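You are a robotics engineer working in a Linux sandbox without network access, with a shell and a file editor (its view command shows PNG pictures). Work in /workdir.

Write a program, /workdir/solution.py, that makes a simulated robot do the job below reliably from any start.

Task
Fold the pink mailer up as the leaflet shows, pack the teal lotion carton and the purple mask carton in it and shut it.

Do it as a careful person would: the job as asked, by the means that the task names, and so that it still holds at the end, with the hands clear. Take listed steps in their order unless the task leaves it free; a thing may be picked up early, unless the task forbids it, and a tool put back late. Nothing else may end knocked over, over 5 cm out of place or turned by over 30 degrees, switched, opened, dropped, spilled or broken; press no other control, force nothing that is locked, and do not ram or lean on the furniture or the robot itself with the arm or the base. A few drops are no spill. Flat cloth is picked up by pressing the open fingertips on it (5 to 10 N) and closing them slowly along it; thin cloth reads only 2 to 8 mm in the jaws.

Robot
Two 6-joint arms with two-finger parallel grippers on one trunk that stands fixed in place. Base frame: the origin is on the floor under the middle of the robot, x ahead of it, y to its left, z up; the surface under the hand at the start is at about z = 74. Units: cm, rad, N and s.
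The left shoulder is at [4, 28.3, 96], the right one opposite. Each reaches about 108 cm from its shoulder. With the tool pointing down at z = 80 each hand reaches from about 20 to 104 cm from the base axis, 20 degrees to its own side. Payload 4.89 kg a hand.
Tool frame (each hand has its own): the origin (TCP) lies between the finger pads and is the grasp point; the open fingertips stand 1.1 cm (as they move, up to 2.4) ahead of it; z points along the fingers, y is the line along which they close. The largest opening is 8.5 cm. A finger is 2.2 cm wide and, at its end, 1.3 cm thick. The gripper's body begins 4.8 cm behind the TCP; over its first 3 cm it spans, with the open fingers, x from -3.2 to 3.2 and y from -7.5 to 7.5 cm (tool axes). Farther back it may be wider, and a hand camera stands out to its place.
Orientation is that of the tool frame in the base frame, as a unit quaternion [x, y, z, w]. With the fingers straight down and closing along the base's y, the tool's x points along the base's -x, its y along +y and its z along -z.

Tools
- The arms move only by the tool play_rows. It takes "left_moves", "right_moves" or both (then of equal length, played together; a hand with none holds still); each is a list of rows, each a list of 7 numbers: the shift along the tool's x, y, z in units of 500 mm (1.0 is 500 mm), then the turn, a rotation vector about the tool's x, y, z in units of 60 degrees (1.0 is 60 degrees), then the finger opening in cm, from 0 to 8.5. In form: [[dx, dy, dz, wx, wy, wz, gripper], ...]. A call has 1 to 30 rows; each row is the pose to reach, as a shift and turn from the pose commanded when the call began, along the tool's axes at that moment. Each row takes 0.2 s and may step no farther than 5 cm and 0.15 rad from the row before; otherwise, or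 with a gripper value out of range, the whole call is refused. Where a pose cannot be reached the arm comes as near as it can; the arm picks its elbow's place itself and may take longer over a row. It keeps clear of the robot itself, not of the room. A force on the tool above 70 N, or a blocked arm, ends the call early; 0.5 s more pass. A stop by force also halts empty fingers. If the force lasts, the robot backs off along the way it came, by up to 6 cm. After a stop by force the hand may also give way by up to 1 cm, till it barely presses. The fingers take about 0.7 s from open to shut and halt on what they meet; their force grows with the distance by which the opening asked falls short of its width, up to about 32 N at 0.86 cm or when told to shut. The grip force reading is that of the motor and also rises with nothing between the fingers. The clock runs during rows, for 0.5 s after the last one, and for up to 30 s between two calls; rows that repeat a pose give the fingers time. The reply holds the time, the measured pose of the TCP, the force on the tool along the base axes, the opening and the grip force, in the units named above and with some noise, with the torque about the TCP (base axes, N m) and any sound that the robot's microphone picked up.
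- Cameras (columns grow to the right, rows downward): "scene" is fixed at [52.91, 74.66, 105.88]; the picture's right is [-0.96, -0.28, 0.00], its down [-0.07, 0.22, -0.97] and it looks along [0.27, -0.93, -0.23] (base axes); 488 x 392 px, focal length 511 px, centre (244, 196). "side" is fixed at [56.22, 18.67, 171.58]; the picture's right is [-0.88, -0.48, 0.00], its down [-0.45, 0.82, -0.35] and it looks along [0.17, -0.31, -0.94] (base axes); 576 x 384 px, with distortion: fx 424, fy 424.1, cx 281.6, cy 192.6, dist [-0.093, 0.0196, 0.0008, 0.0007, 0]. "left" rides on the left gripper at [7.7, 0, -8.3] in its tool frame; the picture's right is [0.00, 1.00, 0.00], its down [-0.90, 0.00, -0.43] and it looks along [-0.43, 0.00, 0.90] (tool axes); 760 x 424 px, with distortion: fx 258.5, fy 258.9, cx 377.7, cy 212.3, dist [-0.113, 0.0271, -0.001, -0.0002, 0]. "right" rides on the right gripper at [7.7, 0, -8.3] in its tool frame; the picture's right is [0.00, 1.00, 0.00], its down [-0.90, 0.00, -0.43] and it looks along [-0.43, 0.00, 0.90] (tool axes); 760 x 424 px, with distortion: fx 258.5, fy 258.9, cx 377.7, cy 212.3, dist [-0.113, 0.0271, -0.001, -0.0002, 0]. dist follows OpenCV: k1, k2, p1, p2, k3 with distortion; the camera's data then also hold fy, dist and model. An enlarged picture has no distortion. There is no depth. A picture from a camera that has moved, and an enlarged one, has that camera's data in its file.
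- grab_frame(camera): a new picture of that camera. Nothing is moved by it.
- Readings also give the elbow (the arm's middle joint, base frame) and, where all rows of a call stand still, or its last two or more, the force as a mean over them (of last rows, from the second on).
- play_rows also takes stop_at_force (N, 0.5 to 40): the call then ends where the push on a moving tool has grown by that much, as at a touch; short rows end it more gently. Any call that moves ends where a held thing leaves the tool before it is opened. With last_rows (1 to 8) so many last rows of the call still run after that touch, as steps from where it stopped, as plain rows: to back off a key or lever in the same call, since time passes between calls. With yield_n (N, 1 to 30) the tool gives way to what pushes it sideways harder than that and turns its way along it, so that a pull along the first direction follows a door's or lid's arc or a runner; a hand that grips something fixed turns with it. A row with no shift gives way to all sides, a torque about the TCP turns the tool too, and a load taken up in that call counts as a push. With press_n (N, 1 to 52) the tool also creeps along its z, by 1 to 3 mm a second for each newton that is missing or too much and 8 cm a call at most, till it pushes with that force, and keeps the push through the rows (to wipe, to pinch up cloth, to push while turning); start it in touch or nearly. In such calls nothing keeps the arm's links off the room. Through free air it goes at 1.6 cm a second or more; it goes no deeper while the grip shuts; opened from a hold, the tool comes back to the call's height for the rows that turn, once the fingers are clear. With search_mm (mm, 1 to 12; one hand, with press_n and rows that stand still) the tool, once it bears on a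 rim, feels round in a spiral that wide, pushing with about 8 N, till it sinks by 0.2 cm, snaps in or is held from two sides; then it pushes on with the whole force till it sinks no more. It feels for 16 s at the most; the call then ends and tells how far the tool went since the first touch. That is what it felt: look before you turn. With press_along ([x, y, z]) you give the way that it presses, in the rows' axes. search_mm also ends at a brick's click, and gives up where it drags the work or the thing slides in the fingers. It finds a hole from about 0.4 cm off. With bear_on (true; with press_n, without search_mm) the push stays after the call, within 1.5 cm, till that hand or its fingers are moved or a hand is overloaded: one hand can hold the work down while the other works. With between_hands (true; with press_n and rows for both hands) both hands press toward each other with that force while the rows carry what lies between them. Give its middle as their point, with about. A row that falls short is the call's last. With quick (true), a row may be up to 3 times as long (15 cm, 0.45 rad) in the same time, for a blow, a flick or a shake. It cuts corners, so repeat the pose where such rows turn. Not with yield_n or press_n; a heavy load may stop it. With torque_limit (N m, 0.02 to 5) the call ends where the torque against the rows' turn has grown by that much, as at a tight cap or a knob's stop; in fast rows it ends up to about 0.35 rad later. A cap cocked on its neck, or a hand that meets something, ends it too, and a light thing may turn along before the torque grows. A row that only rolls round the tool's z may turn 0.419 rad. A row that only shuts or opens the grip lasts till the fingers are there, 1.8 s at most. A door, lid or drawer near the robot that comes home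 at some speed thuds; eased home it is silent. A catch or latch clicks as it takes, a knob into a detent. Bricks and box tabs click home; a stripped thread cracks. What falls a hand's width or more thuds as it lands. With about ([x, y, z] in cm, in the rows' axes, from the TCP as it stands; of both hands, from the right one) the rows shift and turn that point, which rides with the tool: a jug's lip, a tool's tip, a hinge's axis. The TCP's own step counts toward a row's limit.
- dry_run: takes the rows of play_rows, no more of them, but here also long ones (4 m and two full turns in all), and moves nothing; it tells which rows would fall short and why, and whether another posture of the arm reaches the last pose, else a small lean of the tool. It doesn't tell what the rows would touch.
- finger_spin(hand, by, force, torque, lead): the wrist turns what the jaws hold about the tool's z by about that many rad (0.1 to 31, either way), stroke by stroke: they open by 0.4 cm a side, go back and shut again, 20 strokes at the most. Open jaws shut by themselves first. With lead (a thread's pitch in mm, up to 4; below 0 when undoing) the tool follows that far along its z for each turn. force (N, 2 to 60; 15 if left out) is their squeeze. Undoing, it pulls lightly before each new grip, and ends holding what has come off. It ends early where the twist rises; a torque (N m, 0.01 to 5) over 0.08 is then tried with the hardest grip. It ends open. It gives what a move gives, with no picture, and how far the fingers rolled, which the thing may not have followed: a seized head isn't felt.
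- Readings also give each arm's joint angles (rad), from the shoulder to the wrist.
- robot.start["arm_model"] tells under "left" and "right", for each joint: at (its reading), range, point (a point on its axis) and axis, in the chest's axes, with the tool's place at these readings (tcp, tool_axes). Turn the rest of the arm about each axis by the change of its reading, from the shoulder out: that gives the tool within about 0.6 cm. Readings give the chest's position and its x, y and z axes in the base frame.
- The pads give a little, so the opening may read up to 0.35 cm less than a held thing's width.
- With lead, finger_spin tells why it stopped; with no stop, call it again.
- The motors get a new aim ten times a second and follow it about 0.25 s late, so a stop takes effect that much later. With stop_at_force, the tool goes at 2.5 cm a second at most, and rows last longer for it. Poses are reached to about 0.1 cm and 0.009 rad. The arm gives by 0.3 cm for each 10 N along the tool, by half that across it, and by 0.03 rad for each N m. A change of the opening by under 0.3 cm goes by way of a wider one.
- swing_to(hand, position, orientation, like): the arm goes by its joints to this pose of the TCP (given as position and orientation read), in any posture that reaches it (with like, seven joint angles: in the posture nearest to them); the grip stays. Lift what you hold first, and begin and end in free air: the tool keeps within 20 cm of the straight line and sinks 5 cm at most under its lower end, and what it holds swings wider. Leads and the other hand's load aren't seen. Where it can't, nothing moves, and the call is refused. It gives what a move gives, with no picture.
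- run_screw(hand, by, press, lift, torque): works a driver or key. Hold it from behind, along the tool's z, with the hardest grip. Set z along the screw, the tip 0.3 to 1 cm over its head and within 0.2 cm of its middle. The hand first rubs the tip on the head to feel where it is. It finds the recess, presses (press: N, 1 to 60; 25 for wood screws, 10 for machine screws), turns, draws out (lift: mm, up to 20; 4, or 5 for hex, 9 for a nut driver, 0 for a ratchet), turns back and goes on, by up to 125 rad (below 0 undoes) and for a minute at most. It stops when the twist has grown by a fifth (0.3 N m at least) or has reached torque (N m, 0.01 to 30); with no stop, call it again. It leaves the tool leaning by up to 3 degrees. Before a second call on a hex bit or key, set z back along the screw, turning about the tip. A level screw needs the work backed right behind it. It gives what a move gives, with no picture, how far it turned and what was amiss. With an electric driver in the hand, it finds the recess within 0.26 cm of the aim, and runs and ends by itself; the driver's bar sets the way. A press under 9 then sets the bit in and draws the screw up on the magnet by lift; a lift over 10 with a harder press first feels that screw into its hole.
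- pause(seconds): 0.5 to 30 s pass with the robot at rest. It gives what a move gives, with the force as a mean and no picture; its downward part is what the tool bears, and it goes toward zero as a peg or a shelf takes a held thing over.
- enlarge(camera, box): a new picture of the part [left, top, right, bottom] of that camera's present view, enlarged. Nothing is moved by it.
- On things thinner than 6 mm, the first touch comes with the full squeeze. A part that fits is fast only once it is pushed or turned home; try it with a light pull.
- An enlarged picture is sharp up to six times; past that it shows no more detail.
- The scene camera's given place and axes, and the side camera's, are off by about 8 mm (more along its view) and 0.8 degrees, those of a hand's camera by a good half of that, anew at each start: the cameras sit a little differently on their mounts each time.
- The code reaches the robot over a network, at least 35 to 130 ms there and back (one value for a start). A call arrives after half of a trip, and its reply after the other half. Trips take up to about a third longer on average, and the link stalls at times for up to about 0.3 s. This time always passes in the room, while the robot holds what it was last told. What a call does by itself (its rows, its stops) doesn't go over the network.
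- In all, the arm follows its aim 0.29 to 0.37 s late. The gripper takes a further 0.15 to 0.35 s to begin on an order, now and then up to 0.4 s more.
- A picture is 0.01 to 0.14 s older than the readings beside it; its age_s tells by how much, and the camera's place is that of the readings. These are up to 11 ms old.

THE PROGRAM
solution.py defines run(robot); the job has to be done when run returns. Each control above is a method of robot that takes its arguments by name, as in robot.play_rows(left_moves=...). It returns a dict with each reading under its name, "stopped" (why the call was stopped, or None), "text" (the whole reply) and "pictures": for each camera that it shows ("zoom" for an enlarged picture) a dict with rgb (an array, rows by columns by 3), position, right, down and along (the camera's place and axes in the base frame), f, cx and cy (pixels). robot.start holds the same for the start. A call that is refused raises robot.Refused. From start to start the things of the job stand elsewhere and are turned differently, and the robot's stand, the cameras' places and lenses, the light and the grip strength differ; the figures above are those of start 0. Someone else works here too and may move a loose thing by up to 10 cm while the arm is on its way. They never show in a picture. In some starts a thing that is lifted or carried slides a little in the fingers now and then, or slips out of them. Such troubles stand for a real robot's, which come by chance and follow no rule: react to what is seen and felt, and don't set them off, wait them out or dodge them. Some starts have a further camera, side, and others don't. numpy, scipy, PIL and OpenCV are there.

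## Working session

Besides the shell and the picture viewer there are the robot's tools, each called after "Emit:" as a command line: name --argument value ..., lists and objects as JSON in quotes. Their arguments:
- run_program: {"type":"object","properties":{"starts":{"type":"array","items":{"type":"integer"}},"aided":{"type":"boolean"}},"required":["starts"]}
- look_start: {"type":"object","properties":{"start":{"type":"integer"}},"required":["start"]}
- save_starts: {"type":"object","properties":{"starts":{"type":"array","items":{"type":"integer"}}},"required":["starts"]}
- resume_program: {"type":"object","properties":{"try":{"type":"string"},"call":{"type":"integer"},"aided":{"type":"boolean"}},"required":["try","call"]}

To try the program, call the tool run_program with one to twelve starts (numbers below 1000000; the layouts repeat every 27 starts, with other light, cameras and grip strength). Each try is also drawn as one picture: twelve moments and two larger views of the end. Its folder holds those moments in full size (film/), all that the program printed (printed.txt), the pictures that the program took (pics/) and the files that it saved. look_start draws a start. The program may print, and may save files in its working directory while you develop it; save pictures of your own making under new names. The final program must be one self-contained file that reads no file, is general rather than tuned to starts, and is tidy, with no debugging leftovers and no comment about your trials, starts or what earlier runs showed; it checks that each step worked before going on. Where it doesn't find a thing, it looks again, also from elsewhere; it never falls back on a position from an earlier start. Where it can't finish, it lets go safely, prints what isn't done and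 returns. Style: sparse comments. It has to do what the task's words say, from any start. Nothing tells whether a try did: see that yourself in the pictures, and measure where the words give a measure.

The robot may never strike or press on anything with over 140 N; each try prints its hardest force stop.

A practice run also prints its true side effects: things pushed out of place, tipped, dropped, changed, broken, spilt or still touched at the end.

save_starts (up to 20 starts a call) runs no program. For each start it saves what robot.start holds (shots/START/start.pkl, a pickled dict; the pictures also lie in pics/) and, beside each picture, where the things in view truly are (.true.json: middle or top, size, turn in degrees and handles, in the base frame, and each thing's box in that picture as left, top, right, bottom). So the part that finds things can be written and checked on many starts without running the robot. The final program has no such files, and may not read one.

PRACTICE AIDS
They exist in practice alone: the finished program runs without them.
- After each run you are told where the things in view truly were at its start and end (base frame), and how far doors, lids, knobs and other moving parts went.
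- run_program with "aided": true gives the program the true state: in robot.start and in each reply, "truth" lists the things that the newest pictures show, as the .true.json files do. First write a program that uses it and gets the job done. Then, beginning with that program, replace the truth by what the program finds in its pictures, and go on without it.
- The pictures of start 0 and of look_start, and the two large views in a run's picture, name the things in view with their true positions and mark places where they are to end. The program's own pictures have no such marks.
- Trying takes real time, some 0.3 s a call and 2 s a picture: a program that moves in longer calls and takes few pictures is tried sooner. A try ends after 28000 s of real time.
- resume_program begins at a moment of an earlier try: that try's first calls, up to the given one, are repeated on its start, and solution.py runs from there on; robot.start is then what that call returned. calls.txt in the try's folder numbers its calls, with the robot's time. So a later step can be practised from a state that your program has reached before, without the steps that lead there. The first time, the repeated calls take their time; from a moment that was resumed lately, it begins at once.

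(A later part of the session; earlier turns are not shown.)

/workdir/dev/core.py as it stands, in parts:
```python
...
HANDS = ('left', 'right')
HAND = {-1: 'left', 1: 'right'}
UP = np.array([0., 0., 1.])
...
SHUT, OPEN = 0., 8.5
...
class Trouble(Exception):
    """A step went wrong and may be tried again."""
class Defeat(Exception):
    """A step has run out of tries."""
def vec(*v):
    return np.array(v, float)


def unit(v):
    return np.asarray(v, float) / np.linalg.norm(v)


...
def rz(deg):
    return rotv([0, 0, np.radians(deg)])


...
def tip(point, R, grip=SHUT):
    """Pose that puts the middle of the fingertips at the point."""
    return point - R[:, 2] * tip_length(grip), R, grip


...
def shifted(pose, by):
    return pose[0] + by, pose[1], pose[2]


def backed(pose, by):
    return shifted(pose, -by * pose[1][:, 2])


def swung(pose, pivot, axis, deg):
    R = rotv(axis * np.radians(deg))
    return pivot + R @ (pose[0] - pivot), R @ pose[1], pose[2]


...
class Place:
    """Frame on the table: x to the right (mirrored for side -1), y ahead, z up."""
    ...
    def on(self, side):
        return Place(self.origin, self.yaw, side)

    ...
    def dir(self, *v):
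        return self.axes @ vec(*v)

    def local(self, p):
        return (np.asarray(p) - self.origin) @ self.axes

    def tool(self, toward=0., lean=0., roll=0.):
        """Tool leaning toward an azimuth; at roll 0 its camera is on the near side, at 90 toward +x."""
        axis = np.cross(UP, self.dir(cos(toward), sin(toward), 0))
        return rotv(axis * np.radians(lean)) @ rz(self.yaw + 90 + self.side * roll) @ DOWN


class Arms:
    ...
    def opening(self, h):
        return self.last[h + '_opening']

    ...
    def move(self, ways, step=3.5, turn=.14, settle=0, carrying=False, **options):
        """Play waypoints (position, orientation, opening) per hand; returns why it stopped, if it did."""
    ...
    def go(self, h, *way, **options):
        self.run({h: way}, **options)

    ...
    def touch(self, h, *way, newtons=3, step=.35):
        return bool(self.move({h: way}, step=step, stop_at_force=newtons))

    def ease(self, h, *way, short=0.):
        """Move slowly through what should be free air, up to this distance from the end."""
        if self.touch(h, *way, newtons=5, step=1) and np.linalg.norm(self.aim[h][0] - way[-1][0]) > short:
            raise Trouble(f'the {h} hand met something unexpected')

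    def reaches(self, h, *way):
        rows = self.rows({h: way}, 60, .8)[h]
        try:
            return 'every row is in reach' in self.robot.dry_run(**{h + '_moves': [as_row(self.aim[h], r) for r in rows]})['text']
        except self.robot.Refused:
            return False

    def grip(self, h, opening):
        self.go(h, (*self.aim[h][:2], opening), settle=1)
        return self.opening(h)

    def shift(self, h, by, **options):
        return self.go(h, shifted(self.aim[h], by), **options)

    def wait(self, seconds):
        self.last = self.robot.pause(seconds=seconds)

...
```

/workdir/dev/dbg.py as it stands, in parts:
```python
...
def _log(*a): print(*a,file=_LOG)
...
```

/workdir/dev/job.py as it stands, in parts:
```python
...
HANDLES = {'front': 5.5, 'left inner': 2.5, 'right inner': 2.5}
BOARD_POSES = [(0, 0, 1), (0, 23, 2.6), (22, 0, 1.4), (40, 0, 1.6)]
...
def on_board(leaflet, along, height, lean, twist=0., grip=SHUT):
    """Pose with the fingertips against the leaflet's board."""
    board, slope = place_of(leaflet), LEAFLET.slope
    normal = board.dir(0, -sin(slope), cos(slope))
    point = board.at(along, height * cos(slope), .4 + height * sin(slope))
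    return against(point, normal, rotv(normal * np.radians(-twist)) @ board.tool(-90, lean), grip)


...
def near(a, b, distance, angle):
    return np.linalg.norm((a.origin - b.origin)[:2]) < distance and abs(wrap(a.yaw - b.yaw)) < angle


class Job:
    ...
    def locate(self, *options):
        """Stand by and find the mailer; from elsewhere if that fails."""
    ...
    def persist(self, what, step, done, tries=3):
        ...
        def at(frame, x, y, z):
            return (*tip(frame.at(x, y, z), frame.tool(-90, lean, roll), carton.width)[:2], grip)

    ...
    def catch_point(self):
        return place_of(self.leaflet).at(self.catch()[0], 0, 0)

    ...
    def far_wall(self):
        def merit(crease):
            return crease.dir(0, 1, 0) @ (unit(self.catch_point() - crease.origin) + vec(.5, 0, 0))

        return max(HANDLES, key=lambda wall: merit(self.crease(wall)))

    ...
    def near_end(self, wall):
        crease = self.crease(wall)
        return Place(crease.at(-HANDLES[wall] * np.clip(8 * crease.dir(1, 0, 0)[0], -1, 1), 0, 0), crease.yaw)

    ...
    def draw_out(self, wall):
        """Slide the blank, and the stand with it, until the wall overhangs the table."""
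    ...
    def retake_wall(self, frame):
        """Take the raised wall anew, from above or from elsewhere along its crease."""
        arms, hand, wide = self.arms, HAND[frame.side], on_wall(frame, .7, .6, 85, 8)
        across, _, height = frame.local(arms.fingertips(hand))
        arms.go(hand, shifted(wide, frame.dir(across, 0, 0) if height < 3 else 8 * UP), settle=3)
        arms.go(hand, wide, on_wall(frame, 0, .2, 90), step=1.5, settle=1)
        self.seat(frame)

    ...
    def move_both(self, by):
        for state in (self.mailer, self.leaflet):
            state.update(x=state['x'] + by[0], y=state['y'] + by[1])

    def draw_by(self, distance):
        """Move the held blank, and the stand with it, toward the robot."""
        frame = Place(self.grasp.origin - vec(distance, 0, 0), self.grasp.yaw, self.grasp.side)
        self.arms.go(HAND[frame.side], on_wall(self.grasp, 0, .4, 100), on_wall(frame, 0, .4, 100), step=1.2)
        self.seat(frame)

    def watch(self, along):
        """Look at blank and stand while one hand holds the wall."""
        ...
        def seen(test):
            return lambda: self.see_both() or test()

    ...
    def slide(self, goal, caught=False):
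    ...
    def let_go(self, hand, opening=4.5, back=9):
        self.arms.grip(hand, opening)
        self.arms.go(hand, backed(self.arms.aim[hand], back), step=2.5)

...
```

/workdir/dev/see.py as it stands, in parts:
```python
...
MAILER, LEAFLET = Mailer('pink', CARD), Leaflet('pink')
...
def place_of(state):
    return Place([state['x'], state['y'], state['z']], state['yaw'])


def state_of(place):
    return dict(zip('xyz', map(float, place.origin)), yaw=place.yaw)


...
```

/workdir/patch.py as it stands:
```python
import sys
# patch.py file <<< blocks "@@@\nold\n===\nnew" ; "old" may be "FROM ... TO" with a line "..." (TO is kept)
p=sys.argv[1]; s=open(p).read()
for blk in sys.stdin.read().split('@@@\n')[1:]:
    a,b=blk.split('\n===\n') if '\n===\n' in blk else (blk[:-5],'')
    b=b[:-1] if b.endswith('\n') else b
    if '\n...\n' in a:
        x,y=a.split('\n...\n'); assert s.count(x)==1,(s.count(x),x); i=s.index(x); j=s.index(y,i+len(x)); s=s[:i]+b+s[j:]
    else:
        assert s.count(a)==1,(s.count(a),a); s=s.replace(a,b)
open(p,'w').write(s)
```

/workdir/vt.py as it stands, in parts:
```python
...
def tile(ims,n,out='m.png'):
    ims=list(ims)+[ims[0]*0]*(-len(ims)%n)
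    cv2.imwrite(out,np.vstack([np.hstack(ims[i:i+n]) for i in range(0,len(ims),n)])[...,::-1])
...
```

View /workdir/m.png

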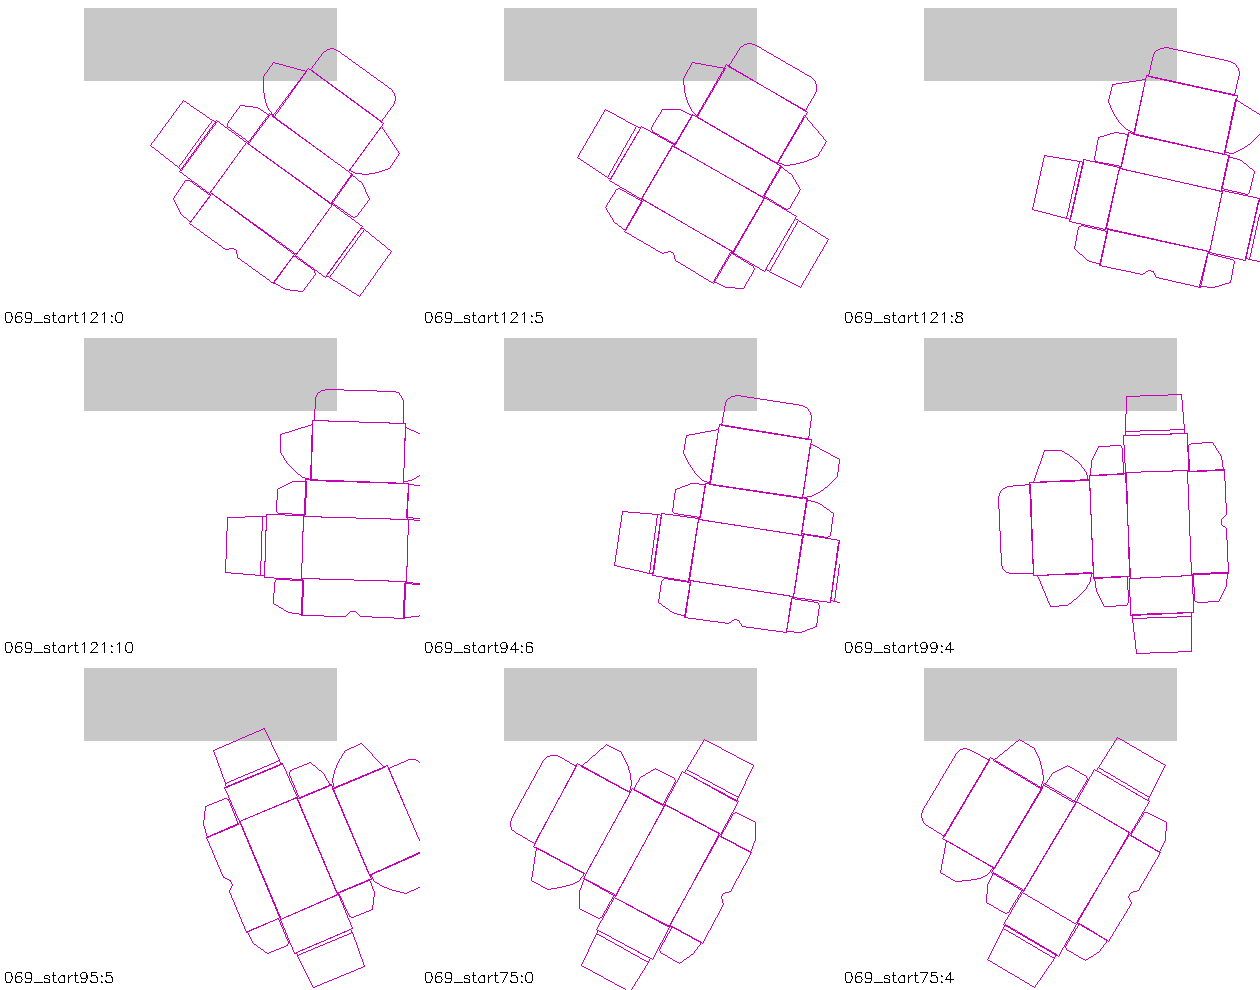

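```bash
cd /workdir && cp dev/job.py dev/job_v69.py && python3 patch.py dev/job.py <<'E'
@@@
    def hook(self):
...
    def catch(self, beyond=-.5):
===
    def hook(self):
        """Place on the stand of a side wall's tab that may hang behind the board while the wall itself is out."""
        for side in HAND:
            along, depth, _ = place_of(self.leaflet).local(place_of(self.mailer).at(21.55 * side, 0, 0))
            if abs(along) < LEAFLET.width / 2 + 1.2 and -1 < depth < 0:
                return along, depth


@@@
        if self.hook() or not under.any():
===
        if not under.any():
@@@
        bent = [{wall: angle} for wall in HANDLES if self.mailer.get(wall) for angle in (55, 18)]
        self.locate(*bent)
===
        self.locate(*[{'front': angle} for angle in (55, 18) if self.mailer.get('front')])
@@@
    def take_wall(self, wall, side):
        """Bend the overhanging wall upright and seat the fingertips in its crease, where it cannot pull out."""
        arms, hand = self.arms, HAND[side]
===
    def take_wall(self, side):
        """Bend the overhanging front wall upright and seat the fingertips in its crease, where it cannot pull out."""
        arms, hand, wall = self.arms, HAND[side], 'front'
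@@@
    def reach_board(self, along, turns, grip, advance):
...
    def set_down(self):
===
    def reach_board(self, along, turns, grip, advance, shifts):
        """Pose of the free hand on the board; first draws the work nearer by the least of these shifts that puts it in reach."""
        side = -self.grasp.side
        for nearer in shifts:
            for lean, twist, height in BOARD_POSES[1::-1] if self.mailer.get('front') else BOARD_POSES:
                pose, by = on_board(self.leaflet, along, height, lean, twist * side, grip), vec(-nearer, 0, 0)
                if self.arms.reaches(HAND[side], *[shifted(swung(pose, self.catch_point(), UP, t), by + advance) for t in (0, min(turns), max(turns))]):
                    if abs(nearer) > .5:
                        self.draw_by(nearer)
                        self.move_both(by)
                    return shifted(pose, by)
        raise Trouble('the leaflet is out of reach')

    def meet_board(self, pose):
        arms, hand, ahead = self.arms, HAND[-self.grasp.side], place_of(self.leaflet).dir(0, 1, 0)
        arms.go(hand, shifted(pose, 6 * UP - ahead), shifted(pose, -1.2 * ahead))
        arms.touch(hand, shifted(pose, 1.5 * ahead), step=.5)
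        return arms.aim[hand]

    def leave_board(self, turn):
        """Take the free hand off the board, which it has turned some part of this far."""
        arms, hand, board, catch = self.arms, HAND[-self.grasp.side], place_of(self.leaflet), self.catch_point()
        ahead = rz(turn) @ board.dir(0, 1, 0)
        arms.go(hand, shifted(arms.aim[hand], -1.2 * ahead), shifted(arms.aim[hand], 7 * UP - ahead), step=2)
        self.leaflet.update(state_of(Place(catch + rz(turn * .6) @ (board.origin - catch), board.yaw + turn * .6)))

    def strain(self, along, way, turns, hard, grip=OPEN):
        """Draw blank and stand apart along this way while the hand on the board twists the stand through these turns.

        For a hard pull the holding hand presses on the table, which adds friction to its pinch, and the other hand advances.
        """
        arms, holder, hand = self.arms, HAND[self.grasp.side], HAND[-self.grasp.side]
        least = min(self.grasp.origin[0] - self.edge - 2.5, max(rear_of(self.leaflet) - rear_of(self.home) + 2, 0))
        stop = self.meet_board(self.reach_board(along, turns, grip, (4.5 if hard else 1) * way, np.arange(least, 15, 1.2)))
        catch, seated, limit = self.catch_point(), arms.aim[holder], np.clip(self.catch()[1] + 5.5, 7, 8.5 if hard else 10)
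        pressed, press = hard and self.grasp.origin[0] > self.edge + 1, np.interp(self.strength, [38, 56], [46, 26])
        held, aid, swing = (shifted(seated, -press / 40 * UP), 8 + .38 * press, 4) if pressed else (shifted(seated, .3 * UP), 0, 8)
        arms.go(holder, held, step=.5, settle=1)
        turn, drawn, step, phase, pulls = 0, 0, 1.4, 0, []
        while len(pulls) < (50 if hard else 30) and drawn < limit and phase < len(turns):
            twist = np.clip(turns[phase] - turn, -swing, swing)
            turn, drawn = turn + twist, drawn + step
            if pressed and held[0][2] > seated[0][2] - 3:
                held = shifted(held, np.clip((arms.force(holder)[2] - press) / 25, -.5, .3) * UP)
            stopped = arms.move({holder: [shifted(held, -drawn * way * (not pressed))],
                                 hand: [shifted(swung(stop, catch, UP, turn), drawn * way * pressed)]}, step=.7, turn=.1, settle=2)
            pull, gap = -arms.force(hand) @ way, arms.opening(holder)
            pulls.append(pull)
            _log(f"  PULL {turn:.0f} {turn:.0f}:{drawn - pull / 16:.1f} P{pull:.0f},{arms.force(holder) @ way:.0f},{arms.force(hand) @ np.cross(UP, way):.0f},{arms.force(hand)[2]:.0f} g{gap:.2f} M{arms.last[hand + '_moment'][2]:.1f} A{arms.force(holder) @ np.cross(UP, way):.0f},{arms.force(holder)[2]:.0f}", stopped or '')
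            if gap > .7:
                self.strength = np.clip(pull - aid - 3, self.strength - 22, self.strength - 2).clip(30)
            if stopped or not .1 < gap < 1.3 or len(pulls) > 2 and max(pulls[-2:]) < 5:
                break
            wanted = min(self.strength + aid, 62 if hard else 44 + 4 * phase, pull if gap > .6 else 99)
            jammed = phase and -arms.last[hand + '_moment'][2] * np.sign(twist) > .037 * pull > .9
            if jammed or abs(turn - turns[phase]) < .1 and (pull > wanted - 5 or phase and twist or len(pulls) > 6 + 4 * hard):
                phase += 1
                if hard and (jammed or not twist):
                    arms.wait(6)
            room = min(wanted + arms.force(hand) @ way, 65 - max(np.linalg.norm(arms.force(h)) for h in HANDS))
            step = np.clip(room / 18, -.6, 1.1 if pull < 22 else .5 if hard else .9)
        slack = max(-arms.force(hand) @ way, 0) / 16 * way
        by = (slack + arms.aim[holder][0] - held[0]) * [1, 1, 0] * (not pressed)
        arms.move({holder: [arms.aim[holder], shifted(seated, by)], hand: [shifted(arms.aim[hand], -slack * pressed)]}, step=1)
        self.leave_board(turn)
        self.grasp = Place(self.grasp.origin + by, self.grasp.yaw, self.grasp.side)
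        self.mailer.update(state_of(Place(place_of(self.mailer).origin + by, self.mailer['yaw'])))

    def work_loose(self, hard):
        """Twisting walks the flap out; it must stay askew, and once it sits square in the joint it needs a long lever."""
        side, board, crease, skew = self.grasp.side, place_of(self.leaflet), self.crease('front'), self.skew('front')
        lever = hard and abs(skew) < 7
        place = Place(crease.at(-side * HANDLES['front'], 0, 0), crease.yaw) if lever else self.handle()
        if not near(place, self.grasp, 2, 7) or not .15 < self.arms.opening(HAND[side]) < .6:
            self.retake_wall(place.on(side))
            _log('  NOTE regrip')
        _log('  NOTE', 'lever' if lever else 'hard' if hard else 'soft')
        if lever:
            along = np.clip(board.local(place.origin)[0] - 12.5 * side, -18.5, 18.5)
            return self.strain(along, unit((board.at(along, 0, 0) - place.origin) * [1, 1, 0]), (0, 0, 0), hard, SHUT)
        way = unit((self.catch_point() - self.grasp.origin) * [1, 1, 0])
        square = np.degrees(np.arcsin(np.cross(board.dir(0, 1, 0), way)[2]))
        swing = np.copysign(14, square)
        turns = square + vec(-np.clip(square, -11, 11), *(swing, -swing) * (5 if hard else 2), 0)
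        turns = np.copysign(np.maximum((skew + turns) * np.sign(skew), 10), skew) - skew
        self.strain(np.clip(self.catch()[0], -15.5, 15.5), way, turns, hard)

    def pull_by_front(self, side):
        arms, along, depths = self.arms, self.catch()[0], []
        if self.mailer.get('front', 0) > 35:
            self.retake_wall(self.handle().on(side))
            self.mailer['front'] = 100
        else:
            self.take_wall(side)
        while True:
            self.watch(along)
            _log('  NOTE held', HAND[side], 't', round(arms.last['time']), self.grasp.origin[:2].round(), self.crease('front').local(self.grasp.origin)[:2].round(1), 'skew', round(self.skew('front')), self.catch() and self.crease('front').local(self.catch_point())[:2].round(1), 'str', round(self.strength))
            if not self.catch():
                break
            along, depth = self.catch()
            depths.append(depth)
            if len(depths) > 6 and min(depths[-6:]) > min(depths[:-6]) - .3:
                break
            self.work_loose(hard=any(np.diff(depths) > -1.2))
        stuck = self.catch()
        if self.grasp.origin[0] < self.edge + 1:
            self.set_down()
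        arms.grip(HAND[side], 8)
        arms.shift(HAND[side], 12 * UP)
        if stuck:
            raise Defeat("the blank is stuck fast in the leaflet's stand")

    def take_corner(self, wall, side):
        """Pinch an overhanging side wall level: creased out of turn, it would not roll in later."""
        arms, hand, corner = self.arms, HAND[side], self.near_end(wall).at(0, -3.9, 0)
        for toward in (-45, -30, -20):
            R = self.spot.on(side).tool(toward, 86, toward)
            pinch = (*tip(corner + 1.3 * R[:, 2], R)[:2], 5)
            way = shifted(backed(pinch, 5), 14 * UP), backed(pinch, 5)
            if arms.reaches(hand, *way, pinch):
                break
        else:
            raise Trouble("the blank's corner is out of reach")
        _log('  NOTE pinch', corner, toward)
        arms.go(hand, *way)
        arms.ease(hand, pinch)
        self.pinch(hand)
        self.grasp = Place(corner, self.crease(wall).yaw, side)

    def tug(self, wall, force):
        """Push the stand off the held blank, rocking it so that the wall's tab leaves the joint before its corner."""
        arms, holder, hand = self.arms, HAND[self.grasp.side], HAND[-self.grasp.side]
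        catch, askew, drawn = self.catch_point(), np.sign(self.skew(wall)), 1
        way, turns = unit((catch - self.grasp.origin) * [1, 1, 0]), askew * np.tile([0, 0, 0, 4, 7, 7, 2, -4], 3)
        stop = self.meet_board(self.reach_board(np.clip(self.catch()[0] + 2 * askew, -15.5, 15.5), turns, OPEN, 4 * way, [0]))
        for turn in turns:
            stopped = arms.move({hand: [shifted(swung(stop, catch, UP, turn), drawn * way)]}, step=.7, turn=.1, settle=4)
            pull = -arms.force(hand) @ way
            _log(f"  PULL {turn:.0f} {turn:.0f}:{drawn - pull / 16:.1f} P{pull:.0f},{arms.force(holder) @ way:.0f},{arms.force(hand) @ np.cross(UP, way):.0f},{arms.force(hand)[2]:.0f} g{arms.opening(holder):.2f} M{arms.last[hand + '_moment'][2]:.1f} A{arms.force(holder) @ np.cross(UP, way):.0f},{arms.force(holder)[2]:.0f}", stopped or '')
            if stopped or drawn - pull / 16 > 4.5 or arms.opening(holder) < .1:
                break
            drawn += np.clip((force - pull) / 18, -.6, .8)
        arms.move({hand: [shifted(arms.aim[hand], -max(pull, 0) / 16 * way)]}, step=1)
        self.leave_board(0)
        if arms.opening(holder) < .1:
            raise Trouble('the blank has slipped out of the fingers')

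    def pull_by_side(self, wall, side):
        along = self.catch()[0]
        self.take_corner(wall, side)
        for force in (21, 21, 27, 33, 39, 45, None):
            self.watch(along)
            _log('  NOTE held', HAND[side], 't', round(self.arms.last['time']), self.crease(wall).local(self.grasp.origin)[:2].round(1), 'skew', round(self.skew(wall)), force)
            if not force or not self.catch():
                break
            along = self.catch()[0]
            self.tug(wall, force)
        self.let_go(HAND[side], 5, 6)
        self.arms.shift(HAND[side], 14 * UP)

    def pull_free(self):
        """One hand holds the blank by the wall opposite the catch while the other works the stand off it."""
        wall = 'front' if self.mailer.get('front') else self.far_wall()
        if self.mailer.get(wall, 0) <= 35:
            self.draw_out(wall)
        if self.catch():
            hold = self.handle() if wall == 'front' else self.crease(wall)
            side = 1 if .8 * place_of(self.leaflet).at(self.catch()[0], -14, 0)[1] > hold.origin[1] else -1
            if wall == 'front':
                self.pull_by_front(side)
            else:
                self.pull_by_side(wall, side)


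@@@
    def handle(self, wall):
        """Point of the crease from which the pull is nearly square to the wall."""
        crease, half = self.crease(wall), HANDLES[wall]
        x, y, _ = crease.local(self.catch_point())
        slant = np.tan(np.radians(.3 * self.skew(wall)))
===
    def handle(self):
        """Point of the front wall's crease from which the pull is nearly square to the wall."""
        crease, half = self.crease('front'), HANDLES['front']
        x, y, _ = crease.local(self.catch_point())
        slant = np.tan(np.radians(.3 * self.skew('front')))
@@@
    def flatten(self, wall):
        """One fingertip pins the blank while the other rocks down on the wall that served as a handle."""
        blank, overhang = place_of(self.mailer), self.edge - self.crease(wall).origin[0]
        if overhang > 1:
            return self.slide(Place(blank.origin + vec(overhang + 3, 0, 0), blank.yaw))
        frame = self.crease(wall).on(-1 if self.crease(wall).origin[1] > 0 else 1)
===
    def flatten(self):
        """One fingertip pins the blank while the other rocks down on the wall that served as a handle."""
        blank, crease = place_of(self.mailer), self.crease('front')
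        overhang = self.edge - crease.origin[0]
        if overhang > 1:
            return self.slide(Place(blank.origin + vec(overhang + 3, 0, 0), blank.yaw))
        frame = crease.on(-1 if crease.origin[1] > 0 else 1)
@@@
        for wall in HANDLES:
            if self.mailer.get(wall, 0) > 30:
                self.persist('flatten the blank', lambda: self.flatten(wall), seen(lambda: self.mailer[wall] < 30), 4)
===
        if self.mailer.get('front', 0) > 30:
            self.persist('flatten the blank', self.flatten, seen(lambda: self.mailer['front'] < 30), 4)
@@@
def within_reach(side, p):
===
def rear_of(leaflet):
    return max(place_of(leaflet).at(side * LEAFLET.width / 2, LEAFLET.depth, 0)[0] for side in HAND)


def within_reach(side, p):
E
sed -n 40,150p dev/job.py
```

```text
def on_side(side, angles):
    return {f'{HAND[side]} {part}': angle for part, angle in angles.items()}


def looseness(state):
    """How far each entry of the mailer's state may be from what is expected."""
    spread = dict(FREE)
    for wall in ('front', 'back'):
        if state.get(wall):
            spread[wall] = 8
            spread.update({f'{h} {wall} ear': 12 for h in HANDS if not state.get(h + ' outer')})
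    if state.get('back'):
        spread.update({part: 12 if abs(state.get(part, 0)) > 20 else 2 for part in ('lid', 'flap', 'left wing', 'right wing')})
    spread.update({h + ' outer': 4 for h in HANDS if state.get(h + ' outer')})
    spread.update({h + ' inner': 10 for h in HANDS if state.get(h + ' inner') and not state.get(h + ' outer')})
    return spread


def near(a, b, distance, angle):
    return np.linalg.norm((a.origin - b.origin)[:2]) < distance and abs(wrap(a.yaw - b.yaw)) < angle


class Job:
    def __init__(self, robot):
        self.robot, self.arms = robot, Arms(robot)
        self.cameras = {h: Camera() for h in HANDS}
        self.top, self.cartons, self.strength, self.speed, self.seen = 74., {}, 56, np.zeros(3), 0.
        self.spot = self.mailer = self.leaflet = self.taken = self.grasp = None

    # Looking

    def look(self, *hands):
        return [View(self.robot.grab_frame(camera=h)['pictures'][h], self.cameras[h]) for h in hands or HANDS]

    def tour(self, stops):
        views, floor = [], Place([0, 0, self.top])
        for point, lean in stops:
            self.arms.both(*([tip(floor.on(side).at(*point), floor.on(side).tool(*lean))] for side in HAND), step=4.5, settle=2)
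            views += self.look()
        return views

    def survey(self):
        """Find the blank, calibrate both hand cameras on its outline, then find the rest."""
        anywhere = {'x': 78, 'y': 0, 'z': self.top, 'yaw': 0}
        for stops in (SURVEY, SECOND_SURVEY, SURVEY):
            views = self.tour(stops)
            for camera in self.cameras.values():
                camera.mount = np.zeros(6)
            guess = search(MAILER, views, anywhere, np.arange(52, 102, 2.5), np.arange(-40, 41, 2.5), np.arange(0, 360, 10))
            self.mailer, quality = fit(MAILER, views, guess, FREE, calibrate=True)
            self.edge = table_edge(views, self.top)
            if quality > .65 and self.edge:
                break
        else:
            raise Trouble('the flat mailer or the table edge is not found')
        self.see_leaflet(views)
        self.home = self.leaflet and dict(self.leaflet)
        known = Plan.cover(MAILER, self.mailer)
        for carton in (TEAL, PURPLE):
            self.cartons[carton] = anywhere
            self.find_carton(carton, views)
            known |= Plan.cover(carton, self.cartons[carton])
        self.clutter = Plan.clutter(views, self.top, known) & (Plan.x > self.edge + 1)
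        blocked = Plan.y[self.clutter & (Plan.x < self.edge + 28) & (Plan.distance(known) > 4)]
        right, left = blocked[blocked < -15].max(initial=-75), blocked[blocked > 15].min(initial=75)
        centre = np.clip(0, right + 41, left - 41) if left - right > 82 else (left + right) / 2
        self.spot = Place([self.edge + 7.6, centre, self.top], -90)
        self.reversed = Place([max(self.edge + 12.5, 72.5), centre, self.top], 90)

    def see_leaflet(self, views):
        guess = self.leaflet or {'x': self.edge + 43, 'y': 0, 'z': self.top, 'yaw': -90}
        xs, ys = (np.arange(-r, r + 1, 1.5) for r in ((12, 12) if self.leaflet else (19.5, 42)))
        guess = search(LEAFLET, views, guess, guess['x'] + xs, guess['y'] + ys, guess['yaw'] + np.arange(-45, 46, 5))
        found, quality = fit(LEAFLET, views, guess, FREE)
        if quality > .5:
            self.leaflet = found
        return quality > .5

    def see_carton(self, carton, views, radius):
        state = self.cartons[carton]
        for wide in (False, True):
            if wide:
                xs, ys = (np.arange(max(state[k] - radius, a), min(state[k] + radius, b), 1.5) for k, a, b in (('x', 50, 112), ('y', -62, 62)))
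                state = search(carton, views, state, xs, ys, np.arange(0, 180, 15))
            found, quality = fit(carton, views, state, FREE, reaches=(9, 6, 4, 3, 3))
            if quality > .45 and agreement(carton, views, found) > 9:
                self.cartons[carton] = found
                return True
        return False

    def find_carton(self, carton, views):
        if not (self.see_carton(carton, views, 70) or any(self.see_carton(carton, self.tour(s), 70) for s in (SECOND_SURVEY, SURVEY))):
            raise Trouble(f'the {carton.name} is not found')

    def see_mailer(self, views, options=({},), radius=14, good=.55):
        """Fit each set of crease angles and keep the one that the pictures bear out, the first if in doubt."""
        for wide in (False, True):
            fits = []
            for option in options:
                guess = {**self.mailer, **option}
                if wide:
                    steps, turn = np.arange(-radius, radius + 1, 2.), 48 if radius < 30 or guess.get('back') else 180
                    guess = search(MAILER, views, guess, guess['x'] + steps, guess['y'] + steps, guess['yaw'] + np.arange(-turn, turn + 1, 6))
                state, quality = fit(MAILER, views, guess, looseness(guess))
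                fits.append((agreement(MAILER, views, state) + 4 * (not fits), quality, state))
            _, quality, state = max(fits, key=lambda f: f[0])
            if quality > good:
                self.mailer, self.seen = state, self.arms.last['time']
                return True
        return False
```

```bash
cd /workdir && wc -l dev/*.py | tail -30 && grep -n "inner'" dev/job.py | head -30 && cat mk.sh && cat t25.py
```

```text
    993 dev/job_v60.py
   1019 dev/job_v61.py
   1031 dev/job_v62.py
   1017 dev/job_v63.py
   1084 dev/job_v65.py
   1062 dev/job_v66.py
   1129 dev/job_v67.py
   1105 dev/job_v68.py
   1118 dev/job_v69.py
     23 dev/kin.py
     76 dev/lib0.py
     12 dev/main.py
     18 dev/p1.py
     14 dev/s1.py
     10 dev/s2.py
    327 dev/see.py
    320 dev/see_v53.py
    311 dev/steps.py
    311 dev/steps_old.py
      6 dev/x1.py
     24 dev/x10.py
     14 dev/x2.py
     59 dev/x3.py
     56 dev/x4.py
     65 dev/x5.py
     47 dev/x6.py
     61 dev/x7.py
     82 dev/x8.py
     98 dev/x9.py
  19776 total
8:HANDLES = {'front': 5.5, 'left inner': 2.5, 'right inner': 2.5}
11:ROLLED = {'outer': 90, 'top': 84, 'inner': 96, 'front ear': 90, 'back ear': 90}
54:    spread.update({h + ' inner': 10 for h in HANDS if state.get(h + ' inner') and not state.get(h + ' outer')})
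1049:            return self.mailer[HAND[side] + ' inner'] == ROLLED['inner'] and self.mailer[HAND[side] + ' outer'] > 85
#!/bin/bash
# mk.sh FIRST LAST [job.pkl] -> debug build ; mk.sh final
cd /workdir
if [ "$1" = final ]; then cat dev/core.py dev/see.py dev/job.py | grep -v "^ *_log(" > solution.py; else
cat dev/core.py dev/see.py dev/job.py dev/dbg.py > solution.py
python3 - "$@" >> solution.py <<'P'
import sys,zlib
import os; a=sys.argv; print(f'FIRST,LAST,MAXCALLS,MAXTIME={a[1]},{a[2]},{os.environ.get("N",900)},{os.environ.get("T",9999)}')
print('import zlib; RESUME=zlib.decompress(%r)'%zlib.compress(open(a[3],'rb').read()) if len(a)>3 else 'RESUME=None')
P
fi
python3 -m py_compile solution.py
__name__='x'; exec(open('mock.py').read())
L=pickle.load(open('leaflets.pkl','rb'))
_log=lambda *a:print(*a) if 'NOTE' in a[0] else None; _snap=lambda *a:''; _fault=lambda *a:''
class M(Mock):
    def play_rows(s,**k):
        r=super().play_rows(**k); r['time']=s.t
        for h in HANDS: r[h+'_ft_force']=[-30,0,5]
        return r
st=Job.strain
def strain(j,along,way,turns,hard,*a): print('   strain',round(along,1),way.round(2),np.round(turns)); st(j,along,way,turns,hard,*a)
Job.strain=strain
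for s in (4,13,6):
    T=things(s); m=T['pink mailer']; r=M(s); j=Job(r); j.edge=layout(s)[0]
    j.mailer=dict(x=m['centre'][0],y=m['centre'][1],z=74,yaw=m['yaw']); j.leaflet=dict(L[s],z=74); j.home=dict(j.leaflet)
    j.spot=Place([j.edge+7.6,0,74],-90); j.reversed=Place([72.5,0,74],90); j.clutter=Plan.x<0
    j.cartons={}
    Job.see_mailer=lambda j,v,o=({},),radius=0,good=0: j.mailer.update(o[0]) or True
    Job.see_carton=lambda *a: True; Job.look=lambda j,*h:[None]; Job.see_leaflet=lambda *a:True
    w=j.watch; n=[0]
    def watch(a):
        n[0]+=1; w(a)
        if n[0]>2: raise SystemExit
        c=j.crease('front')
        if s==6 and n[0]==2: j.leaflet.update(state_of(Place(c.at(4,28,0),c.yaw)))
    j.watch=watch
    try: j.pull_free()
    except (SystemExit,Trouble,Defeat) as e: print(repr(e),r.t)
j.mailer.update({'right outer':52,'right top':55}); j.roll_side(j.spot.on(1)); j.mailer.update({'right outer':0}); j.roll_side(j.spot.on(1))
j.fold_ears(j.spot.on(1)); print('ears ok')
```

```bash
cd /workdir && grep -n "    def \|^def \|^class " dev/job.py
```

```text
15:def flap_crease(lid):
19:def on_wall(frame, out, up, tilt, grip=SHUT):
24:def on_board(leaflet, along, height, lean, twist=0., grip=SHUT):
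32:def rear_of(leaflet):
36:def within_reach(side, p):
40:def on_side(side, angles):
44:def looseness(state):
58:def near(a, b, distance, angle):
62:class Job:
63:    def __init__(self, robot):
71:    def look(self, *hands):
74:    def tour(self, stops):
81:    def survey(self):
109:    def see_leaflet(self, views):
118:    def see_carton(self, carton, views, radius):
130:    def find_carton(self, carton, views):
134:    def see_mailer(self, views, options=({},), radius=14, good=.55):
151:    def locate(self, *options):
162:    def confirm(self, *hands):
171:    def glance(self, side, *options):
179:    def stand_by(self, *sides):
183:    def retreat(self):
200:    def persist(self, what, step, done, tries=3):
213:    def grasps(self, carton, state, leans):
220:    def grasp_pose(self, carton, state, yaw, lean):
224:    def choose_grasp(self, carton, state, leans):
230:    def pick(self, carton, leans):
255:    def work_zone(self):
268:    def park(self, carton, zone):
287:    def set_aside(self, carton, zone):
297:    def clear_way(self):
300:            def clear():
308:    def put_in(self, carton):
315:        def at(frame, x, y, z):
330:    def is_inside(self, carton, box):
340:    def pack(self, carton):
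341:        def packed():
352:    def under_stand(self):
355:    def hook(self):
362:    def catch(self, beyond=-.5):
375:    def catch_point(self):
378:    def crease(self, wall):
383:    def far_wall(self):
384:        def merit(crease):
389:    def skew(self, wall):
392:    def handle(self):
400:    def near_end(self, wall):
404:    def see_both(self):
412:    def track(self, point):
421:    def shortfall(self, wall):
425:    def make_room(self, by):
434:    def draw_out(self, wall):
436:        def aside():
453:    def take_wall(self, side):
473:    def retake_wall(self, frame):
481:    def seat(self, frame):
486:    def move_both(self, by):
490:    def draw_by(self, distance):
496:    def watch(self, along):
511:    def reach_board(self, along, turns, grip, advance, shifts):
524:    def meet_board(self, pose):
530:    def leave_board(self, turn):
537:    def strain(self, along, way, turns, hard, grip=OPEN):
579:    def work_loose(self, hard):
598:    def pull_by_front(self, side):
623:    def take_corner(self, wall, side):
640:    def tug(self, wall, force):
658:    def pull_by_side(self, wall, side):
671:    def pull_free(self):
684:    def set_down(self):
692:    def push_leaflet(self):
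700:    def flatten(self):
714:    def free_blank(self):
715:        def seen(test):
718:        def back():
733:    def plan_stroke(self, blank, goal, haste=1):
758:    def slide(self, goal, caught=False):
786:    def bring_to_edge(self):
787:        def in_place():
795:        def stroke():
805:    def carry(self):
825:    def put_in_place(self, depth=3.5, angle=9):
826:        def in_place():
836:    def pinch(self, hand):
840:    def hold_front(self, side, slack=3., height=2.8, opening=4.5):
853:    def hold_top(self, side):
861:    def lift_off(self, hand):
865:    def let_go(self, hand, opening=4.5, back=9):
871:    def fold_wall(self, wall):
882:        def push(angle, radius):
898:    def raise_wall(self, wall):
899:        def fold():
906:        def upright():
913:    def fold_ears(self, frame):
916:        def push(end, angle):
940:    def turn_ears_in(self, side):
941:        def fold():
945:        def folded():
951:    def right_back_wall(self, frame):
955:        def push(angle):
963:    def nudge_ears(self, frame):
973:    def roll_side(self, frame):
977:        def lead(x, z, lean, grip):
982:        def raising(angle):
986:        def tucking(angle):
993:        def lift():
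1028:    def press_home(self, frame):
1035:    def lock_side(self, side):
1036:        def roll():
1046:        def locked():
1053:    def fold_wing(self, frame):
1056:        def push(angle, radius=4.3):
1072:    def turn_wing_in(self, side):
1075:        def fold():
1081:    def lid_angle(self):
1084:    def fold_flap(self, frame):
1087:        def hold(lid, lean, grip=SHUT):
1103:    def shut_lid(self, frame):
1106:        def jaws(lid, flap=None, lean=0.):
1130:    def right_front_wall(self, frame):
1139:    def close(self):
1140:        def shut():
1156:    def steps(self):
1171:def run(robot):
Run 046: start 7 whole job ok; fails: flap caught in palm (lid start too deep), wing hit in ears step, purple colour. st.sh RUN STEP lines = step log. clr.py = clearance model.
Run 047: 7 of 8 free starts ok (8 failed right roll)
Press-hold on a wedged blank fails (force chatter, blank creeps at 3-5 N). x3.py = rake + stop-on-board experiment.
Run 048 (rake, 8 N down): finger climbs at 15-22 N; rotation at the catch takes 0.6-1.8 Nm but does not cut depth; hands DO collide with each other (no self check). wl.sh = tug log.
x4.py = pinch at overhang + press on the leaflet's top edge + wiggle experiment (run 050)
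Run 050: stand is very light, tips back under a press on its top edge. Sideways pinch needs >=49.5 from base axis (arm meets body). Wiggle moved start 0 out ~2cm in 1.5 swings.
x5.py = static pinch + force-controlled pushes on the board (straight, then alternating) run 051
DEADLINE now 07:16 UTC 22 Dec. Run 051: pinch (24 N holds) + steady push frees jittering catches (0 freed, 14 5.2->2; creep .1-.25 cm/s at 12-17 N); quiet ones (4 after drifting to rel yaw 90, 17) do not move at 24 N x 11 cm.
```

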